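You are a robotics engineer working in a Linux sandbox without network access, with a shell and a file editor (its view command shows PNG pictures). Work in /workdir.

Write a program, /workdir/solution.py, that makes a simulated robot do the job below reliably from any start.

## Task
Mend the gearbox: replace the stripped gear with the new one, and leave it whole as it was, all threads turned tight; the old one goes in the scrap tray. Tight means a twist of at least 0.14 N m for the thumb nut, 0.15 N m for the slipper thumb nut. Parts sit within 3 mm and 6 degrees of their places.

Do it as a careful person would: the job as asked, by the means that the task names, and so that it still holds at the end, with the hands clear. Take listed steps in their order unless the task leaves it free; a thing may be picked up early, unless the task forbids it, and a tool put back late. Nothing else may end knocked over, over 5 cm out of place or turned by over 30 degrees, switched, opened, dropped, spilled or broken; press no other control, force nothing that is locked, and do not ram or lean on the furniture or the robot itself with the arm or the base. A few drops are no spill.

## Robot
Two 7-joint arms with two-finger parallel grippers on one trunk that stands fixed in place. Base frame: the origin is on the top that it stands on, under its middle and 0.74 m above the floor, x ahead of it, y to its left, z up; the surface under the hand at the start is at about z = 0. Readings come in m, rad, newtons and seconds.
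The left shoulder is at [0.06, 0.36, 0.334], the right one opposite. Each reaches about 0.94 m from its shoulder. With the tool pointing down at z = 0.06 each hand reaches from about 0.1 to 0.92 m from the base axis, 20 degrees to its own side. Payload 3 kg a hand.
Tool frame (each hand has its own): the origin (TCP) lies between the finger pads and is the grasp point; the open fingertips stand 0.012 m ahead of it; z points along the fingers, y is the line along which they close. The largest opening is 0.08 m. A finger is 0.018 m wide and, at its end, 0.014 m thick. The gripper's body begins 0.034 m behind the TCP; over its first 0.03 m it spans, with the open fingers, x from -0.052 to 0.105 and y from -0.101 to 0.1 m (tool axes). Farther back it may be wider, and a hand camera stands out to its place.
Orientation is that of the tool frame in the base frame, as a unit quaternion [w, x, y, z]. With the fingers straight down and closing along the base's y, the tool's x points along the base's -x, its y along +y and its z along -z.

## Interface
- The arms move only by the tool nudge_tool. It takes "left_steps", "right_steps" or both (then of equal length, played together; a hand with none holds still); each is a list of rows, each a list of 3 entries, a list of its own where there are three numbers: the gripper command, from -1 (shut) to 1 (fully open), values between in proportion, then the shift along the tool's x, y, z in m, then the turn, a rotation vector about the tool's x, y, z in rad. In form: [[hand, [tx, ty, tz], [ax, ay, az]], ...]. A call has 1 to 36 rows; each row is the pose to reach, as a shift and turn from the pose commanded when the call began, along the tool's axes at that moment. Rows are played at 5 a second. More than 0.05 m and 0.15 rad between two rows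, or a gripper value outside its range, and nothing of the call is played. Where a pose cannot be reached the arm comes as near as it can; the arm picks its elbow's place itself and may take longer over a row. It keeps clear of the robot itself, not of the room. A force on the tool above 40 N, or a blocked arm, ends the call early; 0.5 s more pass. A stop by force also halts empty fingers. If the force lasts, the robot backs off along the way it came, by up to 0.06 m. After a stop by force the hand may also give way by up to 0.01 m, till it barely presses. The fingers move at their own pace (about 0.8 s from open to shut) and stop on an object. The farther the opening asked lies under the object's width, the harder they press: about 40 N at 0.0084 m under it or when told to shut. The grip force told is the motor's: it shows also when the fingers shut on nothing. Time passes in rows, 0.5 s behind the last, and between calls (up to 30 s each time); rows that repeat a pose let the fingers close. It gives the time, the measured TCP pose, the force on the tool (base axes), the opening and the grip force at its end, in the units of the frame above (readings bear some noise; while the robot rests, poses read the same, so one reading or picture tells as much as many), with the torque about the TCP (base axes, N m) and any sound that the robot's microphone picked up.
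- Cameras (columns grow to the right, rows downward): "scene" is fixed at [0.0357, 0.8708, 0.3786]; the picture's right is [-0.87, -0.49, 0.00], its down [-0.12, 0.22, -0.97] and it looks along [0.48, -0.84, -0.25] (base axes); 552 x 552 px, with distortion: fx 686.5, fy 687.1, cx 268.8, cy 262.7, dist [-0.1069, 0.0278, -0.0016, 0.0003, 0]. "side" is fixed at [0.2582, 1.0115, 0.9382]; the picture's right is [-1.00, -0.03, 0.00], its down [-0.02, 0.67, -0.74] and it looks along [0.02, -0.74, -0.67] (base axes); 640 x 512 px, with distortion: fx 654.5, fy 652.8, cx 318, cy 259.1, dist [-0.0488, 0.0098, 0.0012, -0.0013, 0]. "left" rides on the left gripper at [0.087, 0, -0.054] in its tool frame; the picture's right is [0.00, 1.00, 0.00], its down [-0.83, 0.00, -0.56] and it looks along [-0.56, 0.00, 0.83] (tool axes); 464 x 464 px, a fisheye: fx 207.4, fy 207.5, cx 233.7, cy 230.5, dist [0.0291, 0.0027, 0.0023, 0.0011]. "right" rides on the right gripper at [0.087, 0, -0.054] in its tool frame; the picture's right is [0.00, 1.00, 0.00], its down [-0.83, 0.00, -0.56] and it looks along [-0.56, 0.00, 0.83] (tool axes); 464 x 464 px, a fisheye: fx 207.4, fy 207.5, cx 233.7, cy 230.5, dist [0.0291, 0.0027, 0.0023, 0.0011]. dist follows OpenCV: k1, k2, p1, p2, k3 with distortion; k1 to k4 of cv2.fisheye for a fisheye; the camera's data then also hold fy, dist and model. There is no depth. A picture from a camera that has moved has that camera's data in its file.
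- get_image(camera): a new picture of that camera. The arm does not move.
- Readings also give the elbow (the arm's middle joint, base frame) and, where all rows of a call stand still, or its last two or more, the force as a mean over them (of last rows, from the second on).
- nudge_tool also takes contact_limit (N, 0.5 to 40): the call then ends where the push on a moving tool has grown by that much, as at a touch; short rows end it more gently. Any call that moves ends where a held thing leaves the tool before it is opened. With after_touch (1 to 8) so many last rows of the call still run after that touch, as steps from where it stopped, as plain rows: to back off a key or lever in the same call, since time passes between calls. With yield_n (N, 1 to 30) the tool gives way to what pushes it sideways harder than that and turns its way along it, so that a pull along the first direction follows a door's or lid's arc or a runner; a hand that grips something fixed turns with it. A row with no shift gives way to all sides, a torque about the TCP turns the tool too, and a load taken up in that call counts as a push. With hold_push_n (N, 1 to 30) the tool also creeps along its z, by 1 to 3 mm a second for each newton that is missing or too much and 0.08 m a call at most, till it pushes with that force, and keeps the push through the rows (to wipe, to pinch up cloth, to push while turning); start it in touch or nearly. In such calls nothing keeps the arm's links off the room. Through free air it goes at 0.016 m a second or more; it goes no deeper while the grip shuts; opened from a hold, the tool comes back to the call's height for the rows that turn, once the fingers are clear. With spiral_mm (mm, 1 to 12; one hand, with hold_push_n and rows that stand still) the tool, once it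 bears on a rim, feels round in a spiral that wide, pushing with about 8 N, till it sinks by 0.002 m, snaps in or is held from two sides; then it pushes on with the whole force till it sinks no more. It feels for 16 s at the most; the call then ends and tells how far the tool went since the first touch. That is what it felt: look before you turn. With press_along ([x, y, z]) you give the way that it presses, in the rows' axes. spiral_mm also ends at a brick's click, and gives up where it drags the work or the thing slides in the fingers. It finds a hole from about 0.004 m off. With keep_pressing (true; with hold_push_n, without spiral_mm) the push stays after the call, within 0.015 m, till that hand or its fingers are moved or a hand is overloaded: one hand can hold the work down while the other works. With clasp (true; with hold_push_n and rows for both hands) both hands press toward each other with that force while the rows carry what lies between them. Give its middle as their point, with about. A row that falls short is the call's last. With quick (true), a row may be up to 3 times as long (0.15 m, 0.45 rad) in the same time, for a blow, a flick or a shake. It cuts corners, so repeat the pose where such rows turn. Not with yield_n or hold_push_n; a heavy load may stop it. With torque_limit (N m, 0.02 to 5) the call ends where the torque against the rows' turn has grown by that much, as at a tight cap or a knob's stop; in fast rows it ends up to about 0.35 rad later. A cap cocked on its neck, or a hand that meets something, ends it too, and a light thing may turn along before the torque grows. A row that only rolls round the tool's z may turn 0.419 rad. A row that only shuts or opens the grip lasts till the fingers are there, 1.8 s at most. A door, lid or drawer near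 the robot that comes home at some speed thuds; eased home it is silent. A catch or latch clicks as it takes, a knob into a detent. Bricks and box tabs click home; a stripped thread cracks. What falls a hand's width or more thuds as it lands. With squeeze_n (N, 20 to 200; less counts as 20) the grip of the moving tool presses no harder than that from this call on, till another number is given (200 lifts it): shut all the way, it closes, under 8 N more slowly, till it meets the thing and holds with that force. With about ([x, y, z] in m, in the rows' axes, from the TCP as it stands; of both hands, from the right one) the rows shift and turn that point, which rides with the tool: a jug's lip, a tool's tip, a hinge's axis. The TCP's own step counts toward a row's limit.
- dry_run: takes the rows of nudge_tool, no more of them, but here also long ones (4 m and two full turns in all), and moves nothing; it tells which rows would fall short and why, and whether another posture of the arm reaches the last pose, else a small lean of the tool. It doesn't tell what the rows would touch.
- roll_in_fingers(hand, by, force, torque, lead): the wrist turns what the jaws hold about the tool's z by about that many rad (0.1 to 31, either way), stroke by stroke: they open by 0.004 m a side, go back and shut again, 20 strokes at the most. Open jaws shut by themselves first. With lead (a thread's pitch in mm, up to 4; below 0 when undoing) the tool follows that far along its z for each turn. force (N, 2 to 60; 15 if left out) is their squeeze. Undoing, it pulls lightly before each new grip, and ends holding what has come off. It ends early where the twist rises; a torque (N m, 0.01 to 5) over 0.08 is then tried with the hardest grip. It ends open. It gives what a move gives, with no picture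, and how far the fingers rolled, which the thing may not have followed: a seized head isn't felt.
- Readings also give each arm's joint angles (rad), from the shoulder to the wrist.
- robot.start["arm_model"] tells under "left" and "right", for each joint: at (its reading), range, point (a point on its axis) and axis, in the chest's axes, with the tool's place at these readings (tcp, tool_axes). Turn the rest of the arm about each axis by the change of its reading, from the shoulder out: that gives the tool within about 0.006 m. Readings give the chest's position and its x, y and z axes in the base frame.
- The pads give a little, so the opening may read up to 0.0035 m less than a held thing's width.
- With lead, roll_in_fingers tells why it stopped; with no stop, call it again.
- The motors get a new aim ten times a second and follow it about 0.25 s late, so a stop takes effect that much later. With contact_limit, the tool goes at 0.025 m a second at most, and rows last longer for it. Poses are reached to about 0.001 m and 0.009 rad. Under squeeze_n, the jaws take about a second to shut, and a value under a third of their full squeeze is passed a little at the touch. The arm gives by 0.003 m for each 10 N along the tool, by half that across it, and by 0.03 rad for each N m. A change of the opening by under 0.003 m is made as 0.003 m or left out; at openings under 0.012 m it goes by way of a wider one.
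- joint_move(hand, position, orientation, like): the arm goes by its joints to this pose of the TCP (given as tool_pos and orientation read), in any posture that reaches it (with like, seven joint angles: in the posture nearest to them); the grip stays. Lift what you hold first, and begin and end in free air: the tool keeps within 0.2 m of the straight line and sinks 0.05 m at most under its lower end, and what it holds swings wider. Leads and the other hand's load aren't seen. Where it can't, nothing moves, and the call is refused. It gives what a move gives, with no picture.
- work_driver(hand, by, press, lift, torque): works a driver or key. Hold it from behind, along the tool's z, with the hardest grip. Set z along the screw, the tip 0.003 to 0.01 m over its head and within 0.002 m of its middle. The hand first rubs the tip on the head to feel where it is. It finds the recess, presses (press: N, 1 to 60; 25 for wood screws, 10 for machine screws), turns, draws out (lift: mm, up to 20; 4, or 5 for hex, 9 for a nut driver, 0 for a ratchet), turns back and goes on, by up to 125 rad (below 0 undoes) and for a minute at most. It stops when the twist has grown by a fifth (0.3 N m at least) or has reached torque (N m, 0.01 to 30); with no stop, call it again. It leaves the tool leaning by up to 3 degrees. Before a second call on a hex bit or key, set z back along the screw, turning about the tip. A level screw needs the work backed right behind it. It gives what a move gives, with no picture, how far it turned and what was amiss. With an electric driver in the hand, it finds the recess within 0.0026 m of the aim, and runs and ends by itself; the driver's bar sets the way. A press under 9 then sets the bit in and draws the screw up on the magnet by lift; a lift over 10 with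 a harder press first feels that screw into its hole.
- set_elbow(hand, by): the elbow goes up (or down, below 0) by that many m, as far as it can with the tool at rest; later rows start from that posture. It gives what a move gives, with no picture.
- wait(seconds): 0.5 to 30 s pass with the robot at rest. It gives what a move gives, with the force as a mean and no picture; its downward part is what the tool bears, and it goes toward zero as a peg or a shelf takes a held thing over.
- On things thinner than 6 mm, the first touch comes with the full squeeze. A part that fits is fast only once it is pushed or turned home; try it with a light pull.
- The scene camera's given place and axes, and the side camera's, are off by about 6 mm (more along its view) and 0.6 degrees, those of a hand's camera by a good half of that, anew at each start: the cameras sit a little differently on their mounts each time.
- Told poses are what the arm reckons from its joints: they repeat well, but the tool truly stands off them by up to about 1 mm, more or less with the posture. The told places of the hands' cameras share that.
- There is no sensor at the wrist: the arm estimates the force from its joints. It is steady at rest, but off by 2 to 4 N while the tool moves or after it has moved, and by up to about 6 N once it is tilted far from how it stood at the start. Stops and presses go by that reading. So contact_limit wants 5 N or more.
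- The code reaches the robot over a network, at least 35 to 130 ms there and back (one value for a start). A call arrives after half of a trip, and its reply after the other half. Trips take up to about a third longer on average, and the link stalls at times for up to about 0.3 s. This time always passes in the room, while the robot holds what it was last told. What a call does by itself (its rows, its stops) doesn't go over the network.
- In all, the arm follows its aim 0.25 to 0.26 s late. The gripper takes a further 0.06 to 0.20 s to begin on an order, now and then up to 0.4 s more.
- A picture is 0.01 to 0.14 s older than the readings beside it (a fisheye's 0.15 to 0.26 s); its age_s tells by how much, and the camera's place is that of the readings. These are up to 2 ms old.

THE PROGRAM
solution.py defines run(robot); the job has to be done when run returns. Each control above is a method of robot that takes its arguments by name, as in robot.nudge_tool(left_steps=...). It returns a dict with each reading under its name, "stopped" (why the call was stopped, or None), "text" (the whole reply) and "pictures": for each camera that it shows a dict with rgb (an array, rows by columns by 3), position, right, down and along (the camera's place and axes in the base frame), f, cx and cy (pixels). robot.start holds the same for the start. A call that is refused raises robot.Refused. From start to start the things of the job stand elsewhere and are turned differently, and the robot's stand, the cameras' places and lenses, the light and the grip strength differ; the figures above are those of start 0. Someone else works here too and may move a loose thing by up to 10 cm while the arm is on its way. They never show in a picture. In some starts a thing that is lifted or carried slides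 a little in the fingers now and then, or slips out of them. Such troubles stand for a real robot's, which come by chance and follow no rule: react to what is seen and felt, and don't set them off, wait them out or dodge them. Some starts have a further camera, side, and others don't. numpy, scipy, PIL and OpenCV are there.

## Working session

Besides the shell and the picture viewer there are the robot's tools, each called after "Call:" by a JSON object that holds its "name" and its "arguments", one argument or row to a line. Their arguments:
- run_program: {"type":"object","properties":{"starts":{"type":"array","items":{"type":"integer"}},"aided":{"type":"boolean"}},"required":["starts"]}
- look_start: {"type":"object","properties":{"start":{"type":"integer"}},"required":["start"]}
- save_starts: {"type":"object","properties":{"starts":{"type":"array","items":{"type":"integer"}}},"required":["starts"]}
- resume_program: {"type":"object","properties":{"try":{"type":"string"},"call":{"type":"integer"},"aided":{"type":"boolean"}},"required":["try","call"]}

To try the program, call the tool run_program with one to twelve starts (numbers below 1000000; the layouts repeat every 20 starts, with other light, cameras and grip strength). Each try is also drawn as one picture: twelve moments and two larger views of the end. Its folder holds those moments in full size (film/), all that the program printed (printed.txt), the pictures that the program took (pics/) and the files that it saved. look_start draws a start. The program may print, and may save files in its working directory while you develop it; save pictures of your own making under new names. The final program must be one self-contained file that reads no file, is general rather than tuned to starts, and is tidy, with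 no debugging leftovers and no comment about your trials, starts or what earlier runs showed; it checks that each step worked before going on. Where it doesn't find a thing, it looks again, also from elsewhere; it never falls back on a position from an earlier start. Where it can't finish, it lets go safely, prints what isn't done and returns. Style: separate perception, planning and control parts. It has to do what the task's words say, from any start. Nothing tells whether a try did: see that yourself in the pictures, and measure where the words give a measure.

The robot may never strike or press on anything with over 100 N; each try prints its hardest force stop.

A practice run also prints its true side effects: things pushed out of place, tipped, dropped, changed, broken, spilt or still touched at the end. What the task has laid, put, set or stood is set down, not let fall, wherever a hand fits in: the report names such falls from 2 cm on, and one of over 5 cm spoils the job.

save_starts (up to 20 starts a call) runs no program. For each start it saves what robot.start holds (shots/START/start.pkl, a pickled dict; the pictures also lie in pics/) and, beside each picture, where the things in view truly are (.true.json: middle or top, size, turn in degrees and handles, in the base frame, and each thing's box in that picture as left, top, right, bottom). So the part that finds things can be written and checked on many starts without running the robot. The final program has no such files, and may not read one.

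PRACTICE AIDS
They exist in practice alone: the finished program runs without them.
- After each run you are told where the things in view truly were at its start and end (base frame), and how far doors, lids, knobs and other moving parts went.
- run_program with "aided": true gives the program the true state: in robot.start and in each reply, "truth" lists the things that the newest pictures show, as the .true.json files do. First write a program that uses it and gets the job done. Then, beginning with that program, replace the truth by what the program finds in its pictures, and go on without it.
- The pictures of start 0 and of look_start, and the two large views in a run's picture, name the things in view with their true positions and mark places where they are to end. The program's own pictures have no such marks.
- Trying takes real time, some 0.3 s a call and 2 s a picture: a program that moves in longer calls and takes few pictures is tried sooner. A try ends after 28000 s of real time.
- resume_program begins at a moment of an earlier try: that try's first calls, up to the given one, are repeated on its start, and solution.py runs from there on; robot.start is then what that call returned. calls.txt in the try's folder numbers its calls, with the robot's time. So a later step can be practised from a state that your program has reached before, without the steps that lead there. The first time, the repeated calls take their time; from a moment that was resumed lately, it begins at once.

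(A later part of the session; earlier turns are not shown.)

```bash
cd /workdir && sed -n 420,500p src/b_percept.py; cat src/c_plan.py
```

```text
    LEVELS = np.array([0.0, 0.008, 0.025, 0.036, 0.05, 0.064, 0.08, 0.105, 0.13, 0.16, 0.2])

    def __init__(self, views, gearbox):
        self.grid = ground_grid(*WORK_AREA, self.CELL)
        votes = weights = 0
        for view in views:
            steepness = view.position[2] / np.linalg.norm(self.grid - view.position, axis=-1)
            weight = view.sample(~(view.blind | view.silhouette(gearbox, HOLDER, grow=2)), self.grid) * steepness ** 8
            votes, weights = votes + weight * view.sample(view.match("table"), self.grid), weights + weight
        self.holder = self.plan(gearbox, HOLDER)
        self.loose = (votes <= 0.5 * weights) & (self.holder == 0)
        bulky = ndimage.binary_opening(self.loose & (self.plan(gearbox, HOLDER, 0.012) == 0), np.ones((7, 7)))
        hull = self._hull(views, gearbox) * ndimage.binary_dilation(bulky, iterations=2) * self.loose
        self.fixed = np.maximum(self.holder, np.where(hull > 0.04, hull, 0))

    def _hull(self, views, gearbox):
        """The greatest height over each cell through which no picture shows the table or something flat."""
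        through = [((np.max([view.match(p) for p in ("table", "mat", "red")], axis=0) > 0.5)
                    | view.silhouette(gearbox, HOLDER[:1])) & ~view.blind for view in views]
        through = [ndimage.binary_opening(mask, iterations=2) for mask in through]
        hull = np.zeros(self.grid.shape[:2])
        for level, above in zip(self.LEVELS[2:], [*self.LEVELS[3:], 0.3]):
            clear = np.any([view.sample(mask, self.grid + level * UP) > 0.5 for view, mask in zip(views, through)], axis=0)
            hull[~clear] = above - 0.001
        return hull

    def plan(self, pose, prisms, margin=0.0):
        """The heights of a thing over the cells."""
        points = pose.local(self.grid)[..., :2]
        heights = np.zeros(self.grid.shape[:2])
        for p in prisms:
            inside = np.linalg.norm(points - np.clip(points, p.core[:2], p.core[2:]), axis=-1) < p.radius + margin
            heights = np.maximum(heights, inside * p.high)
        return heights

    def cells(self, points):
        index = np.round((points[..., :2] - self.grid[0, 0, :2]) / self.CELL).astype(int)
        return tuple(np.clip(index[..., k], 0, self.grid.shape[k] - 1) for k in range(2))

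    def mark(self, kind, pose, there):
        """Note that a known low thing stands here, or has gone."""
        around = self.plan(pose, kind.prisms, 0.009) > 0
        self.fixed[around] = self.holder[around]
        self.loose[self.plan(pose, kind.prisms, 0.001 if there else 0.007) > 0] = there

    def update(self, view, hidden):
        """Take in what a new picture shows of the loose things under the camera."""
        upward = (view.position - self.grid) / view.position[2]
        usable = (np.linalg.norm(upward[..., :2], axis=-1) < 0.9) & (view.sample(hidden, self.grid) < 0.1)
        usable &= view.sample(view.in_field, self.grid) > 0.9
        table = view.sample(view.match("table"), self.grid) > 0.4
        heights = np.maximum(self.fixed, self.loose * self.LOW)
        behind = np.any([heights[self.cells(self.grid + z * upward)] > z for z in np.arange(0, 0.11, 0.006)], axis=0)
        self.loose = (self.loose | (usable & ~behind)) & ~(usable & table)

    def clearance(self, without=None, kept=None):
        """A function that gives the level distance from points to what stands higher than they do."""
        loose = self.loose if without is None else self.loose & (without == 0)
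        heights = np.maximum(self.fixed, (loose if kept is None else loose | kept) * self.LOW)
        fields = np.array([ndimage.distance_transform_edt(heights <= level) - ndimage.distance_transform_edt(heights > level)
                           for level in self.LEVELS]) * self.CELL - self.CELL / 2

        def distance(points):
            level = np.clip(np.searchsorted(self.LEVELS, points[..., 2] - 0.003) - 1, 0, None)
            return fields[(level, *self.cells(points))]
        return distance


# ======================================================================================
# Planning
# ======================================================================================

TRAVEL_HEIGHT = 0.135       # of the TCP; what it holds then clears the gearbox
SHOULDERS = {"left": np.array([0.06, 0.36]), "right": np.array([0.06, -0.36])}
CRAMPED = ((SHOULDERS["left"], 0.215), (SHOULDERS["right"], 0.34), (np.zeros(2), 0.16))     # round the robot's own parts
HUB = np.array([0.27, 0.12])        # over this point the hand has room to turn
WRIST_MIDDLE = np.radians(45)       # the hand's yaw from the arm's bearing when the wrist is half way round
WRIST_SWING = np.radians(150)       # how far it turns from there with ease


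@dataclass
class Aim:
    """A pose of the hand. The yaw is not wrapped, since the wrist cannot turn without end."""
    position: np.ndarray
    yaw: float
    tilt: float = 0.0

    @property
    def pose(self):
        return Pose(np.array(self.position, float), pointing_down(self.yaw, self.tilt))

    def at_height(self, z):
        return Aim(np.array([*self.position[:2], z]), self.yaw, self.tilt)

    def raised(self, by):
        return self.at_height(self.position[2] + by)

    def turned_to(self, yaw):
        return Aim(self.position, yaw, self.tilt)


def bearing(position, side="right"):
    outward = position[..., :2] - SHOULDERS[side]
    return np.arctan2(outward[..., 1], outward[..., 0])


def wrist_turn(position, yaw):
    return yaw - bearing(position) - WRIST_MIDDLE


def in_wrist_range(position, yaw):
    """The same yaw, less the whole turns that the wrist cannot make."""
    return yaw - TURN * np.round(wrist_turn(position, yaw) / TURN)


def grip_aim(kind, pose, yaw=None):
    """Where the hand is when it holds a thing at this pose; a round thing can be held at any yaw."""
    yaw = in_wrist_range(pose.position, pose.yaw + np.pi / 2) if yaw is None else yaw
    return Aim(pose.at(y=kind.grip_y, z=kind.grip_height).position, yaw, kind.tilt)


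def held_pose(kind, aim):
    """The pose of the thing that the hand holds at this aim."""
    return Pose(np.array(aim.position), spin(aim.yaw - np.pi / 2)).at(y=-kind.grip_y, z=-kind.grip_height)


def open_width(kind):
    return kind.width + 2 * kind.play


def hand_room(clearance, aim, opening):
    return clearance(aim.position + hand_points(opening) @ aim.pose.rotation.T).min()


def between(start, goal, count):
    """So many aims on the straight way from the start to the goal, which is the last of them."""
    return [Aim(start.position + (goal.position - start.position) * share, start.yaw + (goal.yaw - start.yaw) * share,
                start.tilt + (goal.tilt - start.tilt) * share) for share in np.arange(1, count + 1) / count]


def routes(start, goal, clearance=None):
    """Ways from one aim in the air to another, as lists of corners: straight, or turning over the hub.

    Those that keep the hand off tall things come first.
    """
    hub = np.array([*HUB, max(start.position[2], goal.position[2])])
    ways = [[goal], [Aim(hub, start.yaw, start.tilt), Aim(hub, goal.yaw, goal.tilt), goal]]

    def room(way):
        return min(hand_room(clearance, aim, 0.08) for a, b in zip([start, *way], way) for aim in between(a, b, 12))

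    return sorted(ways, key=lambda way: -min(room(way), 0.0)) if clearance else ways


def rank_aims(aims, clearance, opening, yaw_now):
    """The aims in the order of the room that they leave the hand, and then of the turn that they need."""
    return sorted(aims, key=lambda a: (abs(wrist_turn(a.position, a.yaw)) > WRIST_SWING,
                                       0.002 * abs(a.yaw - yaw_now) - min(hand_room(clearance, a, opening), 0.016)))


def grasps(terrain, kind, pose, yaw_now):
    """The ways to take hold of a thing on the table, the best first."""
    yaws = [None] if kind.period else np.radians(np.arange(-30, 256, 15))
    clearance = terrain.clearance(without=terrain.plan(pose, kind.prisms, 0.007))
    return rank_aims([grip_aim(kind, pose, yaw) for yaw in yaws], clearance, open_width(kind), yaw_now)


def tray_aims(terrain, kind, tray, yaw_now):
    """The ways to set a thing down in the middle of the tray, with the fingers along its length."""
    yaws = [in_wrist_range(tray.position, tray.yaw + half + off) for half in (0, np.pi) for off in np.radians([0, -20, 20])]
    aims = [grip_aim(kind, tray.at(z=TRAY_FLOOR), yaw) for yaw in yaws]
    return rank_aims(aims, terrain.clearance(without=terrain.plan(tray, TRAY.prisms, 0.015)), open_width(kind), yaw_now)


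def resting_places(terrain, kind, gearbox, kept, yaw_now, count=40):
    """Aims that set a thing down on free table near the gearbox, the best first; kept cells are left free."""
    spots = ground_grid((0.11, 0.52), (-0.16, 0.42), 0.01).reshape(-1, 3)
    for_thing, for_hand = terrain.clearance(kept=kept), terrain.clearance()
    elbow_room = np.array([np.linalg.norm(spots[:, :2] - centre, axis=1) - radius for centre, radius in CRAMPED]).min(axis=0)
    free = (for_thing(spots) > kind.width / 2) & (elbow_room > 0)
    spots, crowding = spots[free], np.maximum(0.04 - elbow_room[free], 0)
    circle = np.arange(12) * TURN / 12
    outline = np.array([(p.radius * np.cos(a), y + p.radius * np.sin(a), 0) for p in kind.prisms if p.high > p.low
                        for y in np.linspace(p.core[1], p.core[3], 7 if kind.period else 1) for a in circle])
    sweep = np.array([(0.11 * np.cos(a), 0.11 * np.sin(a), TRAVEL_HEIGHT + 0.034) for a in circle])
    overhead = for_hand(spots[:, None] + sweep).min(axis=1)
    distance = np.linalg.norm(spots - gearbox.position, axis=1)
    choices = []
    for yaw in np.radians(np.arange(0, 241, 15 if kind.period else 30)):
        pose = Pose.flat(0, 0, 0, yaw - np.pi / 2)
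        aim = grip_aim(kind, pose, yaw)
        gap = for_thing(spots[:, None] + outline @ pose.rotation.T).min(axis=1)
        room = for_hand(spots[:, None] + aim.position + hand_points(open_width(kind)) @ aim.pose.rotation.T).min(axis=1)
        least = np.minimum(np.minimum(gap, room), overhead + 0.01)
        merit = (np.minimum(gap, 0.026) + np.minimum(room, 0.022) + 4 * np.minimum(least, 0.012)
                 - 0.06 * distance - 0.15 * crowding - 0.002 * abs(yaw - yaw_now))
        usable = (least > 0.003) & (np.abs(wrist_turn(spots, yaw)) < WRIST_SWING)
        choices += [(merit[i], Aim(spots[i] + aim.position, yaw, kind.tilt)) for i in np.nonzero(usable)[0]]
    chosen = []
    for _, aim in sorted(choices, key=lambda c: -c[0]):
        if all(np.linalg.norm(aim.position - a.position) + 0.03 * abs(aim.yaw - a.yaw) > 0.025 for a in chosen):
            chosen.append(aim)
        if len(chosen) == count:
            break
    return chosen


def survey_aims():
    """High views that cover the table between them."""
    return [Aim(np.array(position), *np.radians(angles)) for position, angles in (
        ((0.40, 0.10, 0.34), (0, 25)), ((0.27, -0.06, 0.30), (90, 10)),
        ((0.42, 0.12, 0.33), (180, 10)), ((0.30, 0.20, 0.30), (255, 10)))]


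def calibration_aims(gearbox):
    """Close views of the gearbox from its four sides."""
    return [Aim(gearbox.at(y=y, z=TRAVEL_HEIGHT).position, in_wrist_range(gearbox.position, gearbox.yaw + np.radians(yaw)))
            for y, yaw in ((-0.04, 255), (0.02, 180), (0.03, 90), (-0.03, 0))]
```

```bash
cd /workdir && cat src/d_control.py
```

```text
# ======================================================================================
# Control
# ======================================================================================

SHUT = -1.0
STILL = [0.0, 0.0, 0.0]
MAX_ROWS = 36


class Slipped(Failure):
    """The part is no longer in the fingers."""


class Blocked(Failure):
    """The hand met something or could not get there."""


def grip_command(opening):
    return float(np.clip(opening / 0.04 - 1, -1, 1))


class Arm:
    """Moves one arm. It keeps track of the commanded pose, from which the robot counts each call's rows."""

    def __init__(self, robot, side):
        self.robot, self.side = robot, side
        self.reading = robot.start
        self.command = self.pose
        self.grip = grip_command(self.opening)
        self.held = None        # the kind of thing in the fingers
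        self.terrain = None     # the map of the table, once there is one

    def read(self, name):
        return np.array(self.reading[f"{self.side}_{name}"], float)

    @property
    def opening(self):
        return float(self.read("opening"))

    @property
    def pose(self):
        w, x, y, z = self.read("orientation")
        return Pose(self.read("tool_pos"), Rotation.from_quat([x, y, z, w]).as_matrix())

    @property
    def height(self):
        return self.read("tool_pos")[2]

    @property
    def aim(self):
        """The commanded pose, with the yaw unwrapped by the last joint's angle."""
        last_joint = self.read("joint angles")[6] * (1 if self.side == "left" else -1)
        roughly = bearing(self.command.position, self.side) + last_joint
        yaw = roughly + wrap(self.command.yaw - roughly)
        lean = pointing_down(yaw).T @ self.command.rotation
        return Aim(self.command.position, yaw, np.arctan2(lean[0, 2], lean[2, 2]))

    def picture(self):
        return self.robot.get_image(camera=self.side)["pictures"][self.side]

    def play(self, rows, loaded=False, **options):
        """Play rows and say whether they ran to their end. A loaded tool stands off its commanded pose."""
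        self.reading = self.robot.nudge_tool(**{f"{self.side}_steps": rows}, **options)
        self.grip, shift, turn = rows[-1]
        asked = Pose(self.command.at(*shift).position, self.command.rotation @ Rotation.from_rotvec(turn).as_matrix())
        if self.reading["stopped"] or "hold_push_n" in options:
            self.command = self.pose
        elif loaded:
            self.command = asked
        elif np.linalg.norm(asked.position - self.pose.position) > 0.002:
            self.command = self.pose
        else:
            miss = Rotation.from_matrix(asked.rotation.T @ self.pose.rotation).as_rotvec()
            self.command = Pose((asked.position + self.pose.position) / 2,
                                asked.rotation @ Rotation.from_rotvec(miss / 2).as_matrix())
        return not self.reading["stopped"]

    def rows_through(self, aims):
        rows, last = [], np.zeros(3)
        for aim in aims:
            turn = Rotation.from_matrix(self.command.rotation.T @ aim.pose.rotation).as_rotvec()
            long_way = turn * (1 - TURN / max(np.linalg.norm(turn), 1e-9))
            last = min(turn, long_way, key=lambda t: np.linalg.norm(t - last))
            rows.append([self.grip, self.command.local(aim.pose.position).tolist(), last.tolist()])
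        return rows

    def line(self, goal, step, angle, start=None):
        start = start or self.aim
        return between(start, goal, int(max(1, np.ceil(np.linalg.norm(goal.position - start.position) / step),
                                            np.ceil(np.hypot(goal.yaw - start.yaw, goal.tilt - start.tilt) / angle))))

    def glide(self, goal, step=0.035, angle=0.135, settle=0, **options):
        """Go straight to the goal and say whether the way was free."""
        while True:
            aims = self.line(goal, step, angle) + [goal] * settle
            free = self.play(self.rows_through(aims[:20]), **options)
            if self.held:
                self.check_hold()
            if not free or len(aims) <= 20:
                return free

    def move(self, goal, **options):
        """Go to the goal, setting out anew where the arm falls short."""
        for _ in range(4):
            if not self.glide(goal, **options):
                break
            if np.linalg.norm(self.pose.position - goal.position) < 0.0025 and abs(self.aim.yaw - goal.yaw) < 0.05:
                return
            self.command = self.pose
        raise Blocked(f"the {self.side} hand did not get to {np.round(goal.position, 3)}")

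    def rise(self, height=TRAVEL_HEIGHT, **options):
        """Go straight up. Close by the robot's own parts, most of the way will do."""
        try:
            if self.height < height - 0.003:
                self.move(self.aim.at_height(height), **options)
        except Blocked:
            if self.reading["stopped"] or self.height < height - 0.04:
                raise

    def route(self, goal, then=()):
        """The corners of a way to over the goal, and on through further aims, that the arm can follow, or None."""
        start, over = (aim.at_height(max(aim.position[2], TRAVEL_HEIGHT)) for aim in (self.aim, goal))
        for way in routes(start, over, self.terrain and self.terrain.clearance()):
            aims = [aim for a, b in zip([self.aim, *way, *then], [*way, *then]) for aim in self.line(b, 1.0, 1.0, a)]
            if "fall short" not in self.robot.dry_run(**{f"{self.side}_steps": self.rows_through(aims)})["text"]:
                return way
        return None

    def can_reach(self, goal):
        return self.route(goal, then=(goal, goal.at_height(TRAVEL_HEIGHT))) is not None

    def travel(self, goal, **options):
        """Go up to the travelling height and across to over the goal."""
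        self.rise()
        way = self.route(goal)
        if way is None:
            raise Blocked(f"there is no way for the {self.side} hand to {np.round(goal.position, 3)}")
        pace = {} if self.held else {"step": 0.06, "angle": 0.3, "quick": True}
        for corner in way:
            self.move(corner, **pace, **options)

    def take_posture(self, joints):
        """Come as near to these joint angles as the arm can with the hand where it is."""
        self.reading = self.robot.joint_move(hand=self.side, position=self.read("tool_pos").tolist(),
                                             orientation=self.read("orientation").tolist(), like=joints)
        self.command = self.pose

    def open(self, width, ease=0.0):
        """Open the fingers, drawing back by so much as they let go."""
        self.held = None
        self.play([[grip_command(width), [0.0, 0.0, -ease], STILL]])

    def shut(self, squeeze=200):
        self.play([[SHUT, STILL, STILL]], loaded=True, squeeze_n=squeeze)

    def take(self, kind, squeeze=200):
        self.shut(squeeze)
        self.held = kind
        self.check_hold()

    def check_hold(self):
        if not -0.0045 < self.opening - self.held.width < 0.003:
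            self.held = None
            raise Slipped("the fingers do not hold the part")

    def feel_in(self, push, width):
        """Press straight down, feeling round in a spiral of this width in millimetres where the part catches."""
        self.play([[SHUT, STILL, STILL]] * 10, hold_push_n=push, spiral_mm=width,
                  press_along=(-UP @ self.command.rotation).tolist())
        self.check_hold()

    @staticmethod
    def roll_rows(grip, start, end, depth, pitch=0.0):
        """Rows that roll the tool from one angle to another, following a thread from this depth."""
        count = int(np.ceil(abs(end - start) / 0.41))
        return [[grip, [0.0, 0.0, float(depth + pitch * (a - start) / TURN)], [0.0, 0.0, float(a)]]
                for a in np.linspace(start, end, count + 1)[1:]]

    def roll(self, by, pitch=0.0, **options):
        """Roll the tool; a positive angle screws down."""
        return self.play(self.roll_rows(self.grip, 0.0, by, 0.0, pitch), **options)

    def wind_back(self, swing, opening):
        """Let go and roll back for a stroke of this swing."""
        self.held, loose = None, grip_command(opening)
        self.play([[loose, STILL, STILL], *self.roll_rows(loose, 0.0, -swing, 0.0)])

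    def stroke(self, swing, pitch, opening, squeeze=200):
        """Let go, roll back, grip again and roll by the swing, in one call."""
        loose = grip_command(opening)
        self.play([[loose, STILL, STILL], *self.roll_rows(loose, 0.0, -swing, 0.0), [SHUT, STILL, [0.0, 0.0, float(-swing)]],
                   *self.roll_rows(SHUT, -swing, 0.0, 0.0, pitch)], loaded=True, squeeze_n=squeeze)
        self.check_hold()

    def comes_away(self, pull=0.0035):
        """Pull lightly and say whether the held part follows; if it does not, ease off again."""
        before = self.height
        self.play([[SHUT, [0.0, 0.0, -pull], STILL]] * 2, loaded=True)
        if self.height - before > 0.0016:
            return True
        self.play([[SHUT, [0.0, 0.0, pull], STILL]], loaded=True)
        return False
```

```bash
cd /workdir && cat src/e_job.py
```

```text
# ======================================================================================
# The job
# ======================================================================================

TRIES = 5
LOOK_HEIGHT = 0.10
TIGHT = 0.25        # N m; the task asks for 0.14 and 0.15
NUT_SQUEEZE = 35    # N; the fingers then slip on a tight nut long before its thread gives
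THREAD_TURNS = 6    # of each nut, from its first thread to its seat
BODY_CLEAR = SHAFT_TOP - 0.034      # from this height of the TCP on, the hand's body passes over the shaft
LEFT_PARKING = Aim(np.array([0.48, 0.50, 0.58]), 0.0)
LEFT_POSTURE = [0.87, -0.55, -0.82, 1.74, -0.40, 1.78, 0.04]        # turns its shoulder away from the right hand


class Job:
    def __init__(self, robot):
        self.arm, self.left = Arm(robot, "right"), Arm(robot, "left")
        self.stack = gearbox_parts()
        self.old = Part("stripped gear", OLD_GEAR, IDLER_Y, 0.0222, 0.041)
        self.new = Part("new gear", NEW_GEAR, IDLER_Y, 0.0222, 0.041, home=False)
        self.tray = Part("scrap tray", TRAY, 0.0, 0.0, 0.0, home=False)
        self.camera = self.gearbox = self.terrain = self.cover_spot = None

    def steps(self):
        yield "find the gearbox, the new gear and the scrap tray", self.survey
        for part in self.stack:
            yield f"take off the {part.name}", partial(self.transfer, part, self.set_aside)
        yield "put the stripped gear in the scrap tray", partial(self.transfer, self.old, self.scrap)
        for part in [self.new, *reversed(self.stack)]:
            yield f"fit the {part.name}", partial(self.transfer, part, self.fit)
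        yield "check the result", self.inspect

    # ---- looking

    def look(self):
        """Take a picture, bring the map up to date, and give the view with the pixels that hide the table."""
        picture = self.arm.picture()
        self.camera = self.camera or Camera(picture)
        view = View(picture, self.camera, self.arm.pose, self.arm.opening)
        if self.terrain:
            hidden = view.blind | view.silhouette(self.gearbox, HOLDER, grow=2)
            if self.arm.held:
                hidden |= view.silhouette(held_pose(self.arm.held, self.arm.aim), self.arm.held.prisms, grow=14)
            self.terrain.update(view, hidden)
        return view

    def look_from(self, aim):
        self.arm.travel(aim, settle=2)
        return self.look()

    def survey(self):
        for arm in (self.arm, self.left):
            arm.rise(0.36)
        self.left.travel(LEFT_PARKING)
        self.left.take_posture(LEFT_POSTURE)
        views = []
        for nudge in (0.0, 0.03, -0.03):
            self.arm.rise(0.3)
            views += [self.look_from(Aim(aim.position + [0, nudge, abs(nudge)], aim.yaw, aim.tilt)) for aim in survey_aims()]
            rough = find_gearbox(views)
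            if rough is not None:
                close = calibration_aims(rough)
                self.arm.travel(close[0].at_height(0.3))
                views += [self.look_from(aim) for aim in close]
                self.gearbox = calibrate(self.camera, views, rough)
            if self.gearbox is not None:
                break
        else:
            raise Failure("the gearbox was not found")
        self.terrain = self.arm.terrain = Terrain(views, self.gearbox)
        for part in (self.new, self.tray):
            if not any(self.spot(part, view) for view in views):
                self.look_for(part)
        places = resting_places(self.terrain, COVER, self.gearbox, self.kept_free(), self.gearbox.yaw + np.pi / 2)
        self.cover_spot = held_pose(COVER, self.first_in_reach(places))

    def spot(self, part, view):
        """Look in this view for a part on the table, first where it was; note its place and say if it is there."""
        hidden = view.blind | view.silhouette(self.gearbox, HOLDER, grow=1)
        twins = [p.place for p in self.stack if p.kind is part.kind and p is not part and p.place is not None]

        def plain(seen, likeness, apart):
            return (seen.likeness > likeness and seen.apart > apart and seen.on_table > 0.4 and seen.seen > 0.7
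                    and all(np.linalg.norm(seen.pose.position - twin.position) > 0.012 for twin in twins))

        found = [] if part.place is None else [sight(view, part.kind, part.place, hidden)]
        found = [s for s in found if plain(s, 0.55, 0.65)] or [s for s in search(view, part.kind, hidden) if plain(s, 0.65, 0.87)]
        if found:
            self.moved(part, found[0].pose)
        return bool(found)

    def moved(self, part, place):
        """Note that a part now rests here, or with None that it has left the table."""
        if part.place is not None:
            self.terrain.mark(part.kind, part.place, False)
        if place is not None:
            self.terrain.mark(part.kind, place, True)
        part.place = place

    def look_round_for(self, part):
        """Look closely round the hand, then from high up, and say whether the part was seen on the table."""
        here = self.arm.aim.position
        near = [Aim(np.array([max(here[0], 0.25), here[1], 0.15]), in_wrist_range(here, np.radians(yaw))) for yaw in (90, 200)]
        if any(self.spot(part, self.look_from(aim)) for aim in near if self.arm.route(aim)):
            return True
        self.arm.travel(Aim(self.gearbox.at(z=0.3).position, self.arm.aim.yaw))
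        found = any(self.spot(part, self.look_from(aim)) for aim in survey_aims())
        self.arm.travel(Aim(self.gearbox.at(z=0.3).position, self.arm.aim.yaw))
        return found

    def look_for(self, part):
        if not self.look_round_for(part):
            raise Failure(f"the {part.name} was not found")

    def seat_of(self, part):
        return self.gearbox.at(y=part.station, z=part.seat)

    def shows_home(self, part, view):
        fit = Fit(view, part.kind, self.seat_of(part), view.blind)
        return fit.judge(self.seat_of(part)).likeness > 0.4

    def shows_scrapped(self, view):
        """Say whether this view shows the old gear on the floor of the tray."""
        if not self.spot(self.tray, view):
            return False
        found = [sight(view, OLD_GEAR, self.old.place, view.blind), *search(view, OLD_GEAR, view.blind, TRAY_FLOOR)]
        return any(s.likeness > 0.5 and (np.abs(self.tray.place.local(s.pose.position)[:2]) < [0.028, 0.038]).all() for s in found)

    # ---- moving parts

    def first_in_reach(self, aims):
        for aim in aims:
            if self.arm.can_reach(aim):
                return aim
        raise Failure("no such place is in reach")

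    def kept_free(self):
        """The cells that are left free for the hand round the new gear and the tray, and for the cover."""
        wanted = [(self.new.place, NEW_GEAR, 0.018), (self.tray.place, TRAY, 0.004), (self.cover_spot, COVER, 0.0)]
        return sum(self.terrain.plan(pose, kind.prisms, margin) for pose, kind, margin in wanted if pose is not None) > 0

    def transfer(self, part, deliver):
        """Take a part from wherever it is and deliver it; after a mishap, find it again and start over."""
        for tries_left in range(TRIES, -1, -1):
            try:
                self.take_off(part) if part.home else self.pick_up(part)
                return deliver(part)
            except (Slipped, Blocked):
                if not tries_left:
                    raise
                self.recover(part)

    def recover(self, part):
        """Free the hand. A part that is not seen on the table is then felt for at its place in the gearbox."""
        if self.arm.held:
            return self.set_aside(part)
        self.arm.open(open_width(part.kind))
        self.arm.rise()
        if part.place is None:
            part.home = not self.look_round_for(part)

    def close_on(self, kind, aim):
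        """Come down over a part, the last of the way by feel."""
        self.arm.move(aim.raised(kind.height + 0.006))
        self.arm.move(aim, step=0.005, contact_limit=10)

    def take_off(self, part):
        kind = part.kind
        aim = grip_aim(kind, self.seat_of(part), self.gearbox.yaw + part.swing[0] if part.pitch else None)
        if part.pitch:
            aim = aim.raised(max(0.0, BODY_CLEAR - aim.position[2]))
        self.arm.grip = grip_command(open_width(kind))
        self.arm.travel(aim)
        self.close_on(kind, aim)
        self.arm.take(kind)
        if part.pitch:
            self.unscrew(part)
        self.arm.move(self.arm.aim.at_height(part.entry + kind.grip_height + 0.008), step=0.004, contact_limit=15)
        part.home = False
        self.arm.rise()

    def pick_up(self, part):
        kind, aim = part.kind, None
        for _ in range(TRIES):
            expected = part.place
            aim = self.first_in_reach(grasps(self.terrain, kind, expected, self.arm.aim.yaw))
            self.arm.grip = grip_command(open_width(kind))
            self.arm.travel(aim)
            self.arm.move(aim.at_height(LOOK_HEIGHT), settle=2)
            if not self.spot(part, self.look()):
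                self.look_for(part)
            elif np.linalg.norm(part.place.position - expected.position) < 0.006:
                break
        else:
            raise Failure(f"the {part.name} does not keep still")
        self.close_on(kind, grip_aim(kind, part.place, None if kind.period else aim.yaw))
        self.arm.take(kind)
        self.moved(part, None)
        self.arm.rise()

    def set_down(self, part, aim):
        self.arm.move(aim.raised(0.03))
        self.arm.glide(aim, step=0.005, contact_limit=8)
        if self.arm.height > aim.position[2] + 0.012:
            raise Blocked(f"something is under the {part.name}")
        self.arm.open(open_width(part.kind), ease=0.001)
        self.moved(part, held_pose(part.kind, aim))
        self.arm.rise()

    def set_aside(self, part):
        if part.kind is COVER:
            self.cover_spot = None
        for _ in range(TRIES):
            aim = self.first_in_reach(resting_places(self.terrain, part.kind, self.gearbox, self.kept_free(), self.arm.aim.yaw))
            self.look_from(aim)
            taken = self.terrain.loose & (self.terrain.plan(held_pose(part.kind, aim), part.kind.prisms, 0.004) > 0)
            if not taken.any() and hand_room(self.terrain.clearance(), aim, open_width(part.kind)) > 0:
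                return self.set_down(part, aim)
        raise Failure(f"there is no room for the {part.name}")

    def scrap(self, part):
        for _ in range(TRIES):
            expected = self.tray.place
            aim = self.first_in_reach(tray_aims(self.terrain, part.kind, expected, self.arm.aim.yaw))
            if not self.spot(self.tray, self.look_from(aim)):
                self.look_for(self.tray)
            elif np.linalg.norm(self.tray.place.position - expected.position) < 0.008:
                break
        else:
            raise Failure("the scrap tray does not keep still")
        self.set_down(part, grip_aim(part.kind, self.tray.place.at(z=TRAY_FLOOR), aim.yaw))
        if not self.shows_scrapped(self.look()):
            raise Slipped(f"the {part.name} is not in the scrap tray")

    def fit(self, part):
        kind = part.kind
        home = grip_aim(kind, self.seat_of(part), self.gearbox.yaw + part.swing[1] if part.pitch else None)
        entry = home.at_height(part.entry + kind.grip_height)
        deep_enough = entry.position[2] + 0.002 if part.pitch else home.position[2] + 0.004
        self.look_from(home)
        self.arm.move(entry.raised(0.008), step=0.02)
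        for width in (3, 4, 6):
            self.arm.feel_in(6 if part.pitch else 9, width)
            if self.arm.height < deep_enough:
                break
        else:
            raise Blocked(f"the {part.name} does not go home")
        if part.pitch:
            self.screw_down(part, home)
        self.arm.open(open_width(kind))
        part.home = True
        self.arm.rise(settle=2)
        if not self.shows_home(part, self.look()):
            raise Slipped(f"the {part.name} is not in its place")

    # ---- threads

    def unscrew(self, part):
        """Undo the nut in the fingers, stroke by stroke, until it follows a light pull."""
        swing = part.swing[1] - part.swing[0]
        self.arm.roll(-swing, part.pitch, loaded=True)
        for stroke in range(1, int(14 * TURN / swing)):
            if stroke * swing > (THREAD_TURNS - 0.7) * TURN and self.arm.comes_away():
                return
            self.arm.stroke(-swing, part.pitch, part.kind.width + 0.010)
        raise Failure(f"the {part.name} does not come off")

    def screw_down(self, part, home):
        """Start the nut on its thread, run it down, and turn on until it stops three strokes in a row."""
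        swing, loose = part.swing[1] - part.swing[0], part.kind.width + 0.010
        lowest = max(home.position[2], BODY_CLEAR) + 0.001
        self.arm.shut(NUT_SQUEEZE)
        self.arm.roll(swing, hold_push_n=4)
        if self.arm.comes_away(0.0045):
            raise Blocked(f"the {part.name} does not take the thread")
        turned, stops = swing, 0
        while turned + swing < (THREAD_TURNS - 0.5) * TURN:
            self.arm.stroke(swing, part.pitch * (self.arm.height > lowest), loose, NUT_SQUEEZE)
            turned += swing
        while stops < 3:
            if turned > (THREAD_TURNS + 6) * TURN:
                raise Failure(f"the {part.name} does not come tight")
            self.arm.wind_back(home.yaw - self.arm.aim.yaw, loose)
            self.arm.move(home.at_height(lowest))
            self.arm.take(part.kind, NUT_SQUEEZE if turned < (THREAD_TURNS + 3) * TURN else 200)
            stops = 0 if self.arm.roll(swing, loaded=True, torque_limit=TIGHT) else stops + 1
            turned += swing

    # ---- the end

    def inspect(self):
        views = [self.look_from(aim) for aim in calibration_aims(self.gearbox)[2:]]
        for part in self.stack:
            if part.pitch and not any(self.shows_home(part, view) for view in views):
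                raise Failure(f"the {part.name} is not in its place")

    def stand_clear(self):
        """Put down what the hand holds, let go, and draw the hand up."""
        if self.arm.held:
            self.arm.glide(self.arm.aim.at_height(0.0), step=0.005, contact_limit=6)
        if self.arm.grip == SHUT:
            self.arm.open(self.arm.opening + 0.012, ease=0.001)
        self.arm.glide(self.arm.aim.at_height(max(self.arm.height, 0.22)))


def run(robot):
    job = Job(robot)
    steps = list(job.steps())
    for index, (_, step) in enumerate(steps):
        try:
            step()
        except (Failure, robot.Refused) as trouble:
            print(f"Stopped: {trouble}.")
            print("Not done: " + "; ".join(name for name, _ in steps[index:]) + ".")
            break
    else:
        print("The gearbox is mended and the stripped gear is in the scrap tray.")
    job.stand_clear()
```

```bash
cd /workdir && cat dev/wrap.py dev/ed.py dev/sum.py dev/t16.py dev/p3.py dev/probe.sh; cat dev/t_common.py; grep -n "HOLDER" -A6 keep/src_021/a_model.py
```

```text
# ---------------- development wrapper (not part of the final program)
import pickle as _pk, time as _tm, traceback as _tb
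_LOG=open('log.txt','w'); _T0=_tm.time(); _ST={'n':0,'t':0,'truth':None,'tag':''}
def _log(*a): print(*a,file=_LOG,flush=True)
def _mm(v): return '('+','.join('%.1f'%(1e3*x) for x in v)+')'
class _Proxy:
    def __init__(s,r): s._r=r; s.start=r.start; s.Refused=r.Refused
    def __getattr__(s,name):
        f=getattr(s._r,name)
        def call(**kw):
            r=f(**kw); _ST['n']+=1
            if name=='get_image':
                pic=dict(r['pictures'][kw['camera']]); a=_ST['job'].arm
                pic.update(tool_pos=a.reading['right_tool_pos'],tool_q=a.reading['right_orientation'],opening=a.opening,truth=r.get('truth'),mount=None if _ST['job'].camera is None else _ST['job'].camera.mount.copy(),held=next((k for k,v in globals().items() if v is a.held and k.isupper()),None) if a.held else None,tag=_ST['tag'])
                _pk.dump(pic,open('p%04d.pkl'%_ST['n'],'wb')); _ST['truth']=r.get('truth'); o=''
                if a.held and r.get('truth'):
                    for t in r['truth']:
                        if 'centre' in t and 'tilt' in t and np.linalg.norm(np.array(t['centre'])-a.pose.position)<0.03:
                            o+=' INHAND %s tool%s tilt %s yaw %s'%(t['name'],_mm((np.array(t['centre'])-a.pose.position)@pointing_down(a.aim.yaw)),t['tilt'],t['yaw'])
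                _log('  %d pic'%_ST['n'],o)
            elif name=='dry_run':
                if 'every row' not in r['text']: _log('  %d dry'%_ST['n'],r['text'][:120])
            else:
                h='left' if 'left_steps' in kw else 'right'; _ST['t']=r['time']; w,x,y,z=r[h+'_orientation']; R=Rotation.from_quat([x,y,z,w]).as_matrix()
                extra={k:v for k,v in r.items() if not k.startswith(('left','right','chest','stop')) and k not in('text','time','truth','pictures')}
                _log('  %d t%.1f'%(_ST['n'],r['time']),h[0],len(kw.get(h+'_steps',[])),_mm(r[h+'_tool_pos']),'y%.0f'%np.degrees(np.arctan2(-R[0,1],R[1,1])),'F',r[h+'_contact_force'],'Tz',r[h+'_wrist_torque'][2],'op %.1f'%(1e3*r[h+'_opening']),'g',r[h+'_grasp_force'],''.join(k[0] for k in kw if 'steps' not in k),('STOP '+r['stopped'][:150].replace('stopped in ','').replace('(right hand)','').split('; the comm')[0]) if r['stopped'] else '',extra or '')
            return r
        return call
def _trace(cls,name,result=False):
    f=getattr(cls,name)
    def g(self,*a,**k):
        tag=name+' '+' '.join(x.name for x in a if isinstance(x,Part))
        if not result: _ST['tag']=tag; _log('>',tag,'t%.0f'%_ST['t'],'real%.0f'%(_tm.time()-_T0))
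        try: r=f(self,*a,**k)
        except Exception as e: _log('! ',tag,type(e).__name__,e); raise
        if result: _log('=',tag,r if not isinstance(r,float) else round(r,2))
        return r
    setattr(cls,name,g)
for _n in [n for n in 'survey look_for recover take_off pick_up set_aside set_down scrap fit unscrew screw_down inspect stand_clear right_up'.split() if hasattr(Job,n)]: _trace(Job,_n)
for _n in ['spot','shows_home','shows_scrapped']: _trace(Job,_n,True)
for _n in ['comes_away']: _trace(Arm,_n,True)
_sight=sight
def sight(view,kind,guess,hidden,*a,**k):
    s=_sight(view,kind,guess,hidden,*a,**k)
    if _ST['job'].terrain:
        near=[t for t in _ST['truth'] or [] if 'tilt' in t and np.linalg.norm(np.array(t['centre'])-s.pose.at(z=kind.height/2).position)<0.008]
        near.sort(key=lambda t:np.linalg.norm(np.array(t['centre'])-s.pose.at(z=kind.height/2).position))
        _log('    sight',_mm(s.pose.position),'y%.1f L%.2f A%.2f T%.2f S%.2f'%(np.degrees(s.pose.yaw),s.likeness,s.apart,s.on_table,s.seen),*['ERR %s %s tilt %s yaw %s'%(t['name'],_mm(s.pose.at(z=kind.height/2).position-t['centre']),t['tilt'],t['yaw']) for t in near[:1]])
    return s
_sh=Job.shows_home
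def _sh2(self,part,view):
    s=Fit(view,part.kind,self.seat_of(part),view.blind).judge(self.seat_of(part)); _log('    home L%.2f A%.2f S%.2f'%(s.likeness,s.apart,s.seen)); return _sh(self,part,view)
Job.shows_home=_sh2
_init=Job.__init__
def _i(self,robot): _init(self,robot); _ST['job']=self
Job.__init__=_i
_run=run
def run(robot):
    try: _run(_Proxy(robot))
    except Exception: _log(_tb.format_exc()); raise
    finally:
        j=_ST['job']
        if j.gearbox is not None: _log('gearbox',_mm(j.gearbox.position),np.degrees(j.gearbox.yaw),'mount',_mm(j.camera.mount))
        if j.terrain: _pk.dump((j.terrain.fixed,j.terrain.loose),open('terrain.pk','wb'))
        _log('END t%.0f real%.0f'%(_ST['t'],_tm.time()-_T0))
def sub(f,a,b,n=1):
    s=open(f).read(); assert s.count(a)>=1,(f,a); open(f,'w').write(s.replace(a,b) if n==0 else s.replace(a,b,n))
def between(f,a,b,new):
    s=open(f).read(); i=s.index(a); j=s.index(b,i) if b else len(s); open(f,'w').write(s[:i]+new+s[j:])
A,B,C,D,E=['/workdir/src/'+x for x in 'a_model.py b_percept.py c_plan.py d_control.py e_job.py'.split()]
import sys,re,glob
# short digest of runs: failures, force stops, odd in-hand poses, odd grip, sighting errors
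for d in sorted(glob.glob(f'/workdir/runs/{sys.argv[1]}_start*')):
    L=open(d+'/log.txt').read().split('\n'); print('==',d.split('/')[-1],L[-2] if len(L)>1 else '', '|',[l for l in L if l.startswith('gearbox')][:1]); step=''
    for l in L:
        if l.startswith('>'): step=l
        o=None
        if l.startswith('!') or 'passed its limit' in l or 'blocked' in l or 'left the' in l or 'sound' in l or 'heard' in l or 'Traceback' in l or (l.startswith('=') and l.endswith('False') and 'comes_away' not in l): o=l
        m=re.search(r'INHAND (.*?) tool\((.*?)\) tilt (\d+)',l)
        if m:
            x,y,z=map(float,m[2].split(','))
            if abs(x+(7.7 if 'cover' in m[1] else 0))>2 or abs(y)>2 or int(m[3])>2: o=l
        m=re.search(r'home L([\d.]+)',l)
        if m and float(m[1])<0.6: o=l
        m=re.search(r'ERR .*?\((.*?)\)',l)
        if m and max(abs(float(x)) for x in m[1].split(','))>3.0: o=l
        if o: print('  ',step[2:].split(' real')[0],'|',o.strip()[:int(sys.argv[2]) if len(sys.argv)>2 else 170])
exec(open('/workdir/dev/t_common.py').read())
sys.path.insert(0,'/workdir/dev'); from drops import drops
import re
from multiprocessing import Pool
RUN=sys.argv[1]; D=drops(RUN)
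def case(i):
    o=D[i]; cam=Camera(load(sorted(glob.glob(o['dir']+'/p*.pkl'))[0])); V=[]; T={}
    for n in o['pics']:
        p=load(f"{o['dir']}/p{n:04d}.pkl"); cam.mount=p['mount']; V.append(mkview(p,cam))
        for t in p['truth']:
            if 'tilt' in t: T[t['name'],tuple(np.round(t['centre'],2))]=t
    g=[t for (n,_),t in T.items() if n=='differential gear'][0]['centre']; G=Pose.flat(g[0],g[1]-0.029)
    parts=gearbox_parts()+[Part("stripped gear", OLD_GEAR, IDLER_Y, 0.0222, 0.041),Part("new gear", NEW_GEAR, IDLER_Y, 0.0222, 0.041)]
    for p in parts: p.home=p.name in o['home']
    part=[p for p in parts if p.name==o['part']][0]
    K={'slipper thumb nut':SLIPPER_NUT,'thumb nut':THUMB_NUT,'slipper spring':SPRING,'pressure plate':PRESSURE_PLATE,'slipper spur gear':SPUR_GEAR,'inner slipper plate':INNER_PLATE,'gear cover':COVER,'new gear':NEW_GEAR,'stripped gear':OLD_GEAR,'scrap tray':TRAY}
    things=[(G,gearbox_prisms(parts))]+[(Pose.flat(*t['centre'][:2],t['centre'][2]-K[n].height/2,np.radians(t['yaw']+90)),K[n].prisms) for (n,_),t in T.items() if n in K and np.linalg.norm(np.subtract(t['centre'],o['truth']['centre']))>0.004]
    t0=time.time(); F=locate(V,part.kind,things); t=o['truth']; k=part.kind
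    s=f"{i} {o['part'][:14]:14s} d{np.linalg.norm(np.subtract(t['centre'][:2],o['at'][:2])):.2f} z{t['centre'][2]*1e3:.0f} tilt{t['tilt']:4d} {time.time()-t0:.0f}s"
    for f in F: s+=' | e(%.0f,%.0f,%.0f) lean%.0f L%.2f A%.2f S%.2f N%.2f'%(*(1e3*(f.pose.at(z=k.height/2).position-t['centre'])),np.degrees(f.pose.lean),f.likeness,f.apart,f.seen,f.news)
    ims=[]
    for v in V[:4]:
        c=np.clip(v.project(np.array(t['centre'])).astype(int),0,463); rgb=np.clip(v.rgb,0,255).astype(np.uint8)
        if F: rgb=overlay(rgb,v,k,F[0].pose)
        im=cv2.resize(np.pad(rgb,((40,40),(40,40),(0,0)))[c[1]:c[1]+80,c[0]:c[0]+80],None,fx=2,fy=2,interpolation=cv2.INTER_CUBIC); cv2.putText(im,str(i),(2,12),0,0.45,(255,0,255),1); ims.append(im)
    return s,ims+[ims[0]*0]*(4-len(ims))
idx=[int(x) for x in sys.argv[2:]] or [i for i,o in enumerate(D) if o['truth']]
with Pool(2) as P: R=P.map(case,idx)
for s,_ in R: print(s)
grid([im for _,ims in R[:16] for im in ims],8)

def run(robot):
    R=_Proxy(robot); J=Job(R); A=J.arm
    rng=np.random.default_rng(int(abs(robot.start['left_tool_pos'][0])*1e4))
    TN={'spur gear':'slipper spur gear','thumb nut by the differential':'thumb nut','thumb nut by the slipper':'thumb nut'}
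    known={}
    def truth_of(part,near,T):
        c=[t for t in T if t['name']==TN.get(part.name,part.name) and 'tilt' in t]
        if part.kind is THUMB_NUT:
            o=[p for p in J.stack if p.kind is THUMB_NUT and p is not part][0]
            op=J.seat_of(o).at(z=.007).position if o.home else np.array(known[o.name]['centre']) if o.name in known else np.zeros(3)
            c=[t for t in c if np.linalg.norm(t['centre']-op)>0.004]
        return min(c,key=lambda t:np.linalg.norm(np.array(t['centre'])[:2]-near[:2]),default=None)
    def shoot(part,how):
        here=A.aim.position.copy(); A.grip=1.0; ns=[]; T=[]
        A.move(Aim(A.aim.position,A.aim.yaw,0.0),step=0.06,angle=0.3,quick=True)
        yaws=[0,85,170,250]; yaws=yaws[::-1] if A.aim.yaw>2.2 else yaws
        for y in yaws:
            a=Aim(np.array([*here[:2],0.14]),np.radians(y))
            try: J.look_from(a); ns.append(_ST['n']); T+=_ST['truth']
            except Blocked: pass
        t=truth_of(part,here,T); known[part.name]=t or dict(centre=[0,0,0],tilt=99,yaw=0)
        _log('DROP',repr(dict(part=part.name,how=how,at=here.round(3).tolist(),pics=ns,truth=t,home=[p.name for p in J.stack+[J.old] if p.home])))
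        part.place=None
        if t and t['tilt']<3 and abs(t['centre'][2]-part.kind.height/2)<0.002: J.moved(part,Pose.flat(*t['centre'][:2],0,np.radians(t['yaw']+90)))
    def drop_at(part,xy,how,z=0.135):
        A.move(Aim(np.array([*xy,z]),A.aim.yaw+rng.uniform(-.2,.2)*(0.3<A.aim.yaw<4),A.aim.tilt)); A.open(0.08); shoot(part,how)
    def toss(part):
        a=J.first_in_reach([a for a in resting_places(J.terrain,SPUR_GEAR,J.gearbox,J.kept_free(),3.9) if a.position[1]<J.gearbox.position[1]-0.08] or [Aim(np.array([.25,0,.02]),3.9)])
        A.travel(Aim(np.array([*a.position[:2],0.16]),3.9))
        A.glide(Aim(np.array([*a.position[:2],0.15]),3.9,np.radians(rng.uniform(75,125)))); _log('tilt',np.degrees(A.aim.tilt)); A.open(0.08); A.rise(0.17); shoot(part,'toss')
    def free():
        try: A.open(0.06); A.rise()
        except Failure: pass
    J.survey()
    for part in J.stack+[J.old]:
        try:
            J.take_off(part)
            if part.kind is COVER and rng.random()<0.5: J.set_aside(part); known[part.name]=dict(centre=[0,0,0]); continue
            ang=rng.uniform(0,TURN); d=rng.uniform(0.006,0.07) if part.kind is not COVER else 0.1
            if part.kind is COVER: ang=rng.uniform(3.3,4.7)
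            drop_at(part,A.aim.position[:2]+d*np.array([np.cos(ang),np.sin(ang)]),'near')
        except Failure as e: _log('FAIL',e); free()
    for rnd in range(2):
        for part in [J.new]+J.stack[:7]+[J.old]:
            if part.place is None or _ST['t']>1050: continue
            try:
                J.pick_up(part)
                if rnd==0 and rng.random()<0.5:
                    drop_at(part,J.gearbox.position[:2]+[rng.choice([-1,1])*rng.uniform(0.035,0.06),rng.uniform(-0.11,0.05)],'plate')
                else: toss(part)
            except Failure as e: _log('FAIL',e); free()
    _log('END t%.0f real%.0f'%(_ST['t'],_tm.time()-_T0))
#!/bin/sh
# usage: probe.sh file.py  -> solution.py = dev build + probe (which redefines run)
cd /workdir; ./build.sh dev; cat "$1" >> solution.py; python3 -m py_compile solution.py
import sys,pickle,glob,json,time
exec(''.join(open(f).read() for f in sorted(glob.glob('/workdir/src/[a-e]_*.py'))))
np.set_printoptions(precision=4,suppress=True)
def load(f): return pickle.load(open(f if f.endswith('.pkl') else f'/workdir/runs/{f}.pkl','rb'))
PCOL={'table':(90,70,40),'red':(255,0,0),'blue':(0,0,255),'green':(0,255,0),'orange':(255,170,0),'brown':(255,0,255),'grey':(200,200,200),'black':(0,120,120)}
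def classes(v):
    M=np.stack([v.match(p) for p in PCOL]); C=np.array(list(PCOL.values()))
    return (C[M.argmax(0)]*M.max(0)[...,None]).astype(np.uint8)
def overlay(rgb,v,kind,pose,s=1):
    m=v.silhouette(pose,kind.prisms).astype(np.uint8); im=rgb.copy(); im[(cv2.dilate(m,np.ones((3,3)))-m)>0]=(0,255,255); return im
def grid(ims,cols,name='t1.png',s=1):
    ims=list(ims)+[np.zeros_like(ims[0])]*(-len(ims)%cols)
    im=np.vstack([np.hstack(ims[i:i+cols]) for i in range(0,len(ims),cols)])
    cv2.imwrite('/workdir/'+name,cv2.resize(im,None,fx=s,fy=s,interpolation=cv2.INTER_AREA if s<1 else cv2.INTER_NEAREST)[...,::-1])

def S(s): return f'({s.pose.position[0]*1e3:.1f},{s.pose.position[1]*1e3:.1f},{np.degrees(s.pose.yaw):.0f}) L{s.likeness:.2f} A{s.apart:.2f} T{s.on_table:.2f} S{s.seen:.2f}'
def mkview(p,cam):
    q=p['tool_q']; return View(p,cam,Pose(np.array(p['tool_pos']),Rotation.from_quat([*q[1:],q[0]]).as_matrix()),p['opening'])
def terrain_image(T,marks=()):
    H=np.maximum(T.fixed,T.loose*T.LOW); im=cv2.applyColorMap((np.sqrt(H/0.3)*255).astype(np.uint8),cv2.COLORMAP_TURBO)[...,::-1].copy(); im[H==0]=(230,230,230)
    for m,c in marks: im[m>0]=c
    return im[::-1,::-1]
106:HOLDER = (Prism(0, 0.006, 0.002, "any", core=(-0.048, -0.098, 0.048, 0.098)),
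107-          *(Prism(0.006, 0.048, p.radius + 0.002, "any", core=p.core) for p in COVER.prisms[:3]),
108-          Prism(0.048, 0.066, 0.028, "any", core=(0, SHAFT_Y, 0, SHAFT_Y)),
109-          Prism(0.066, 0.104, 0.013, "any", core=(0, SHAFT_Y, 0, SHAFT_Y)),
110-          Prism(0.048, 0.062, 0.011, "any", core=(0, -STUD_Y, 0, STUD_Y)))
111-
112-
```

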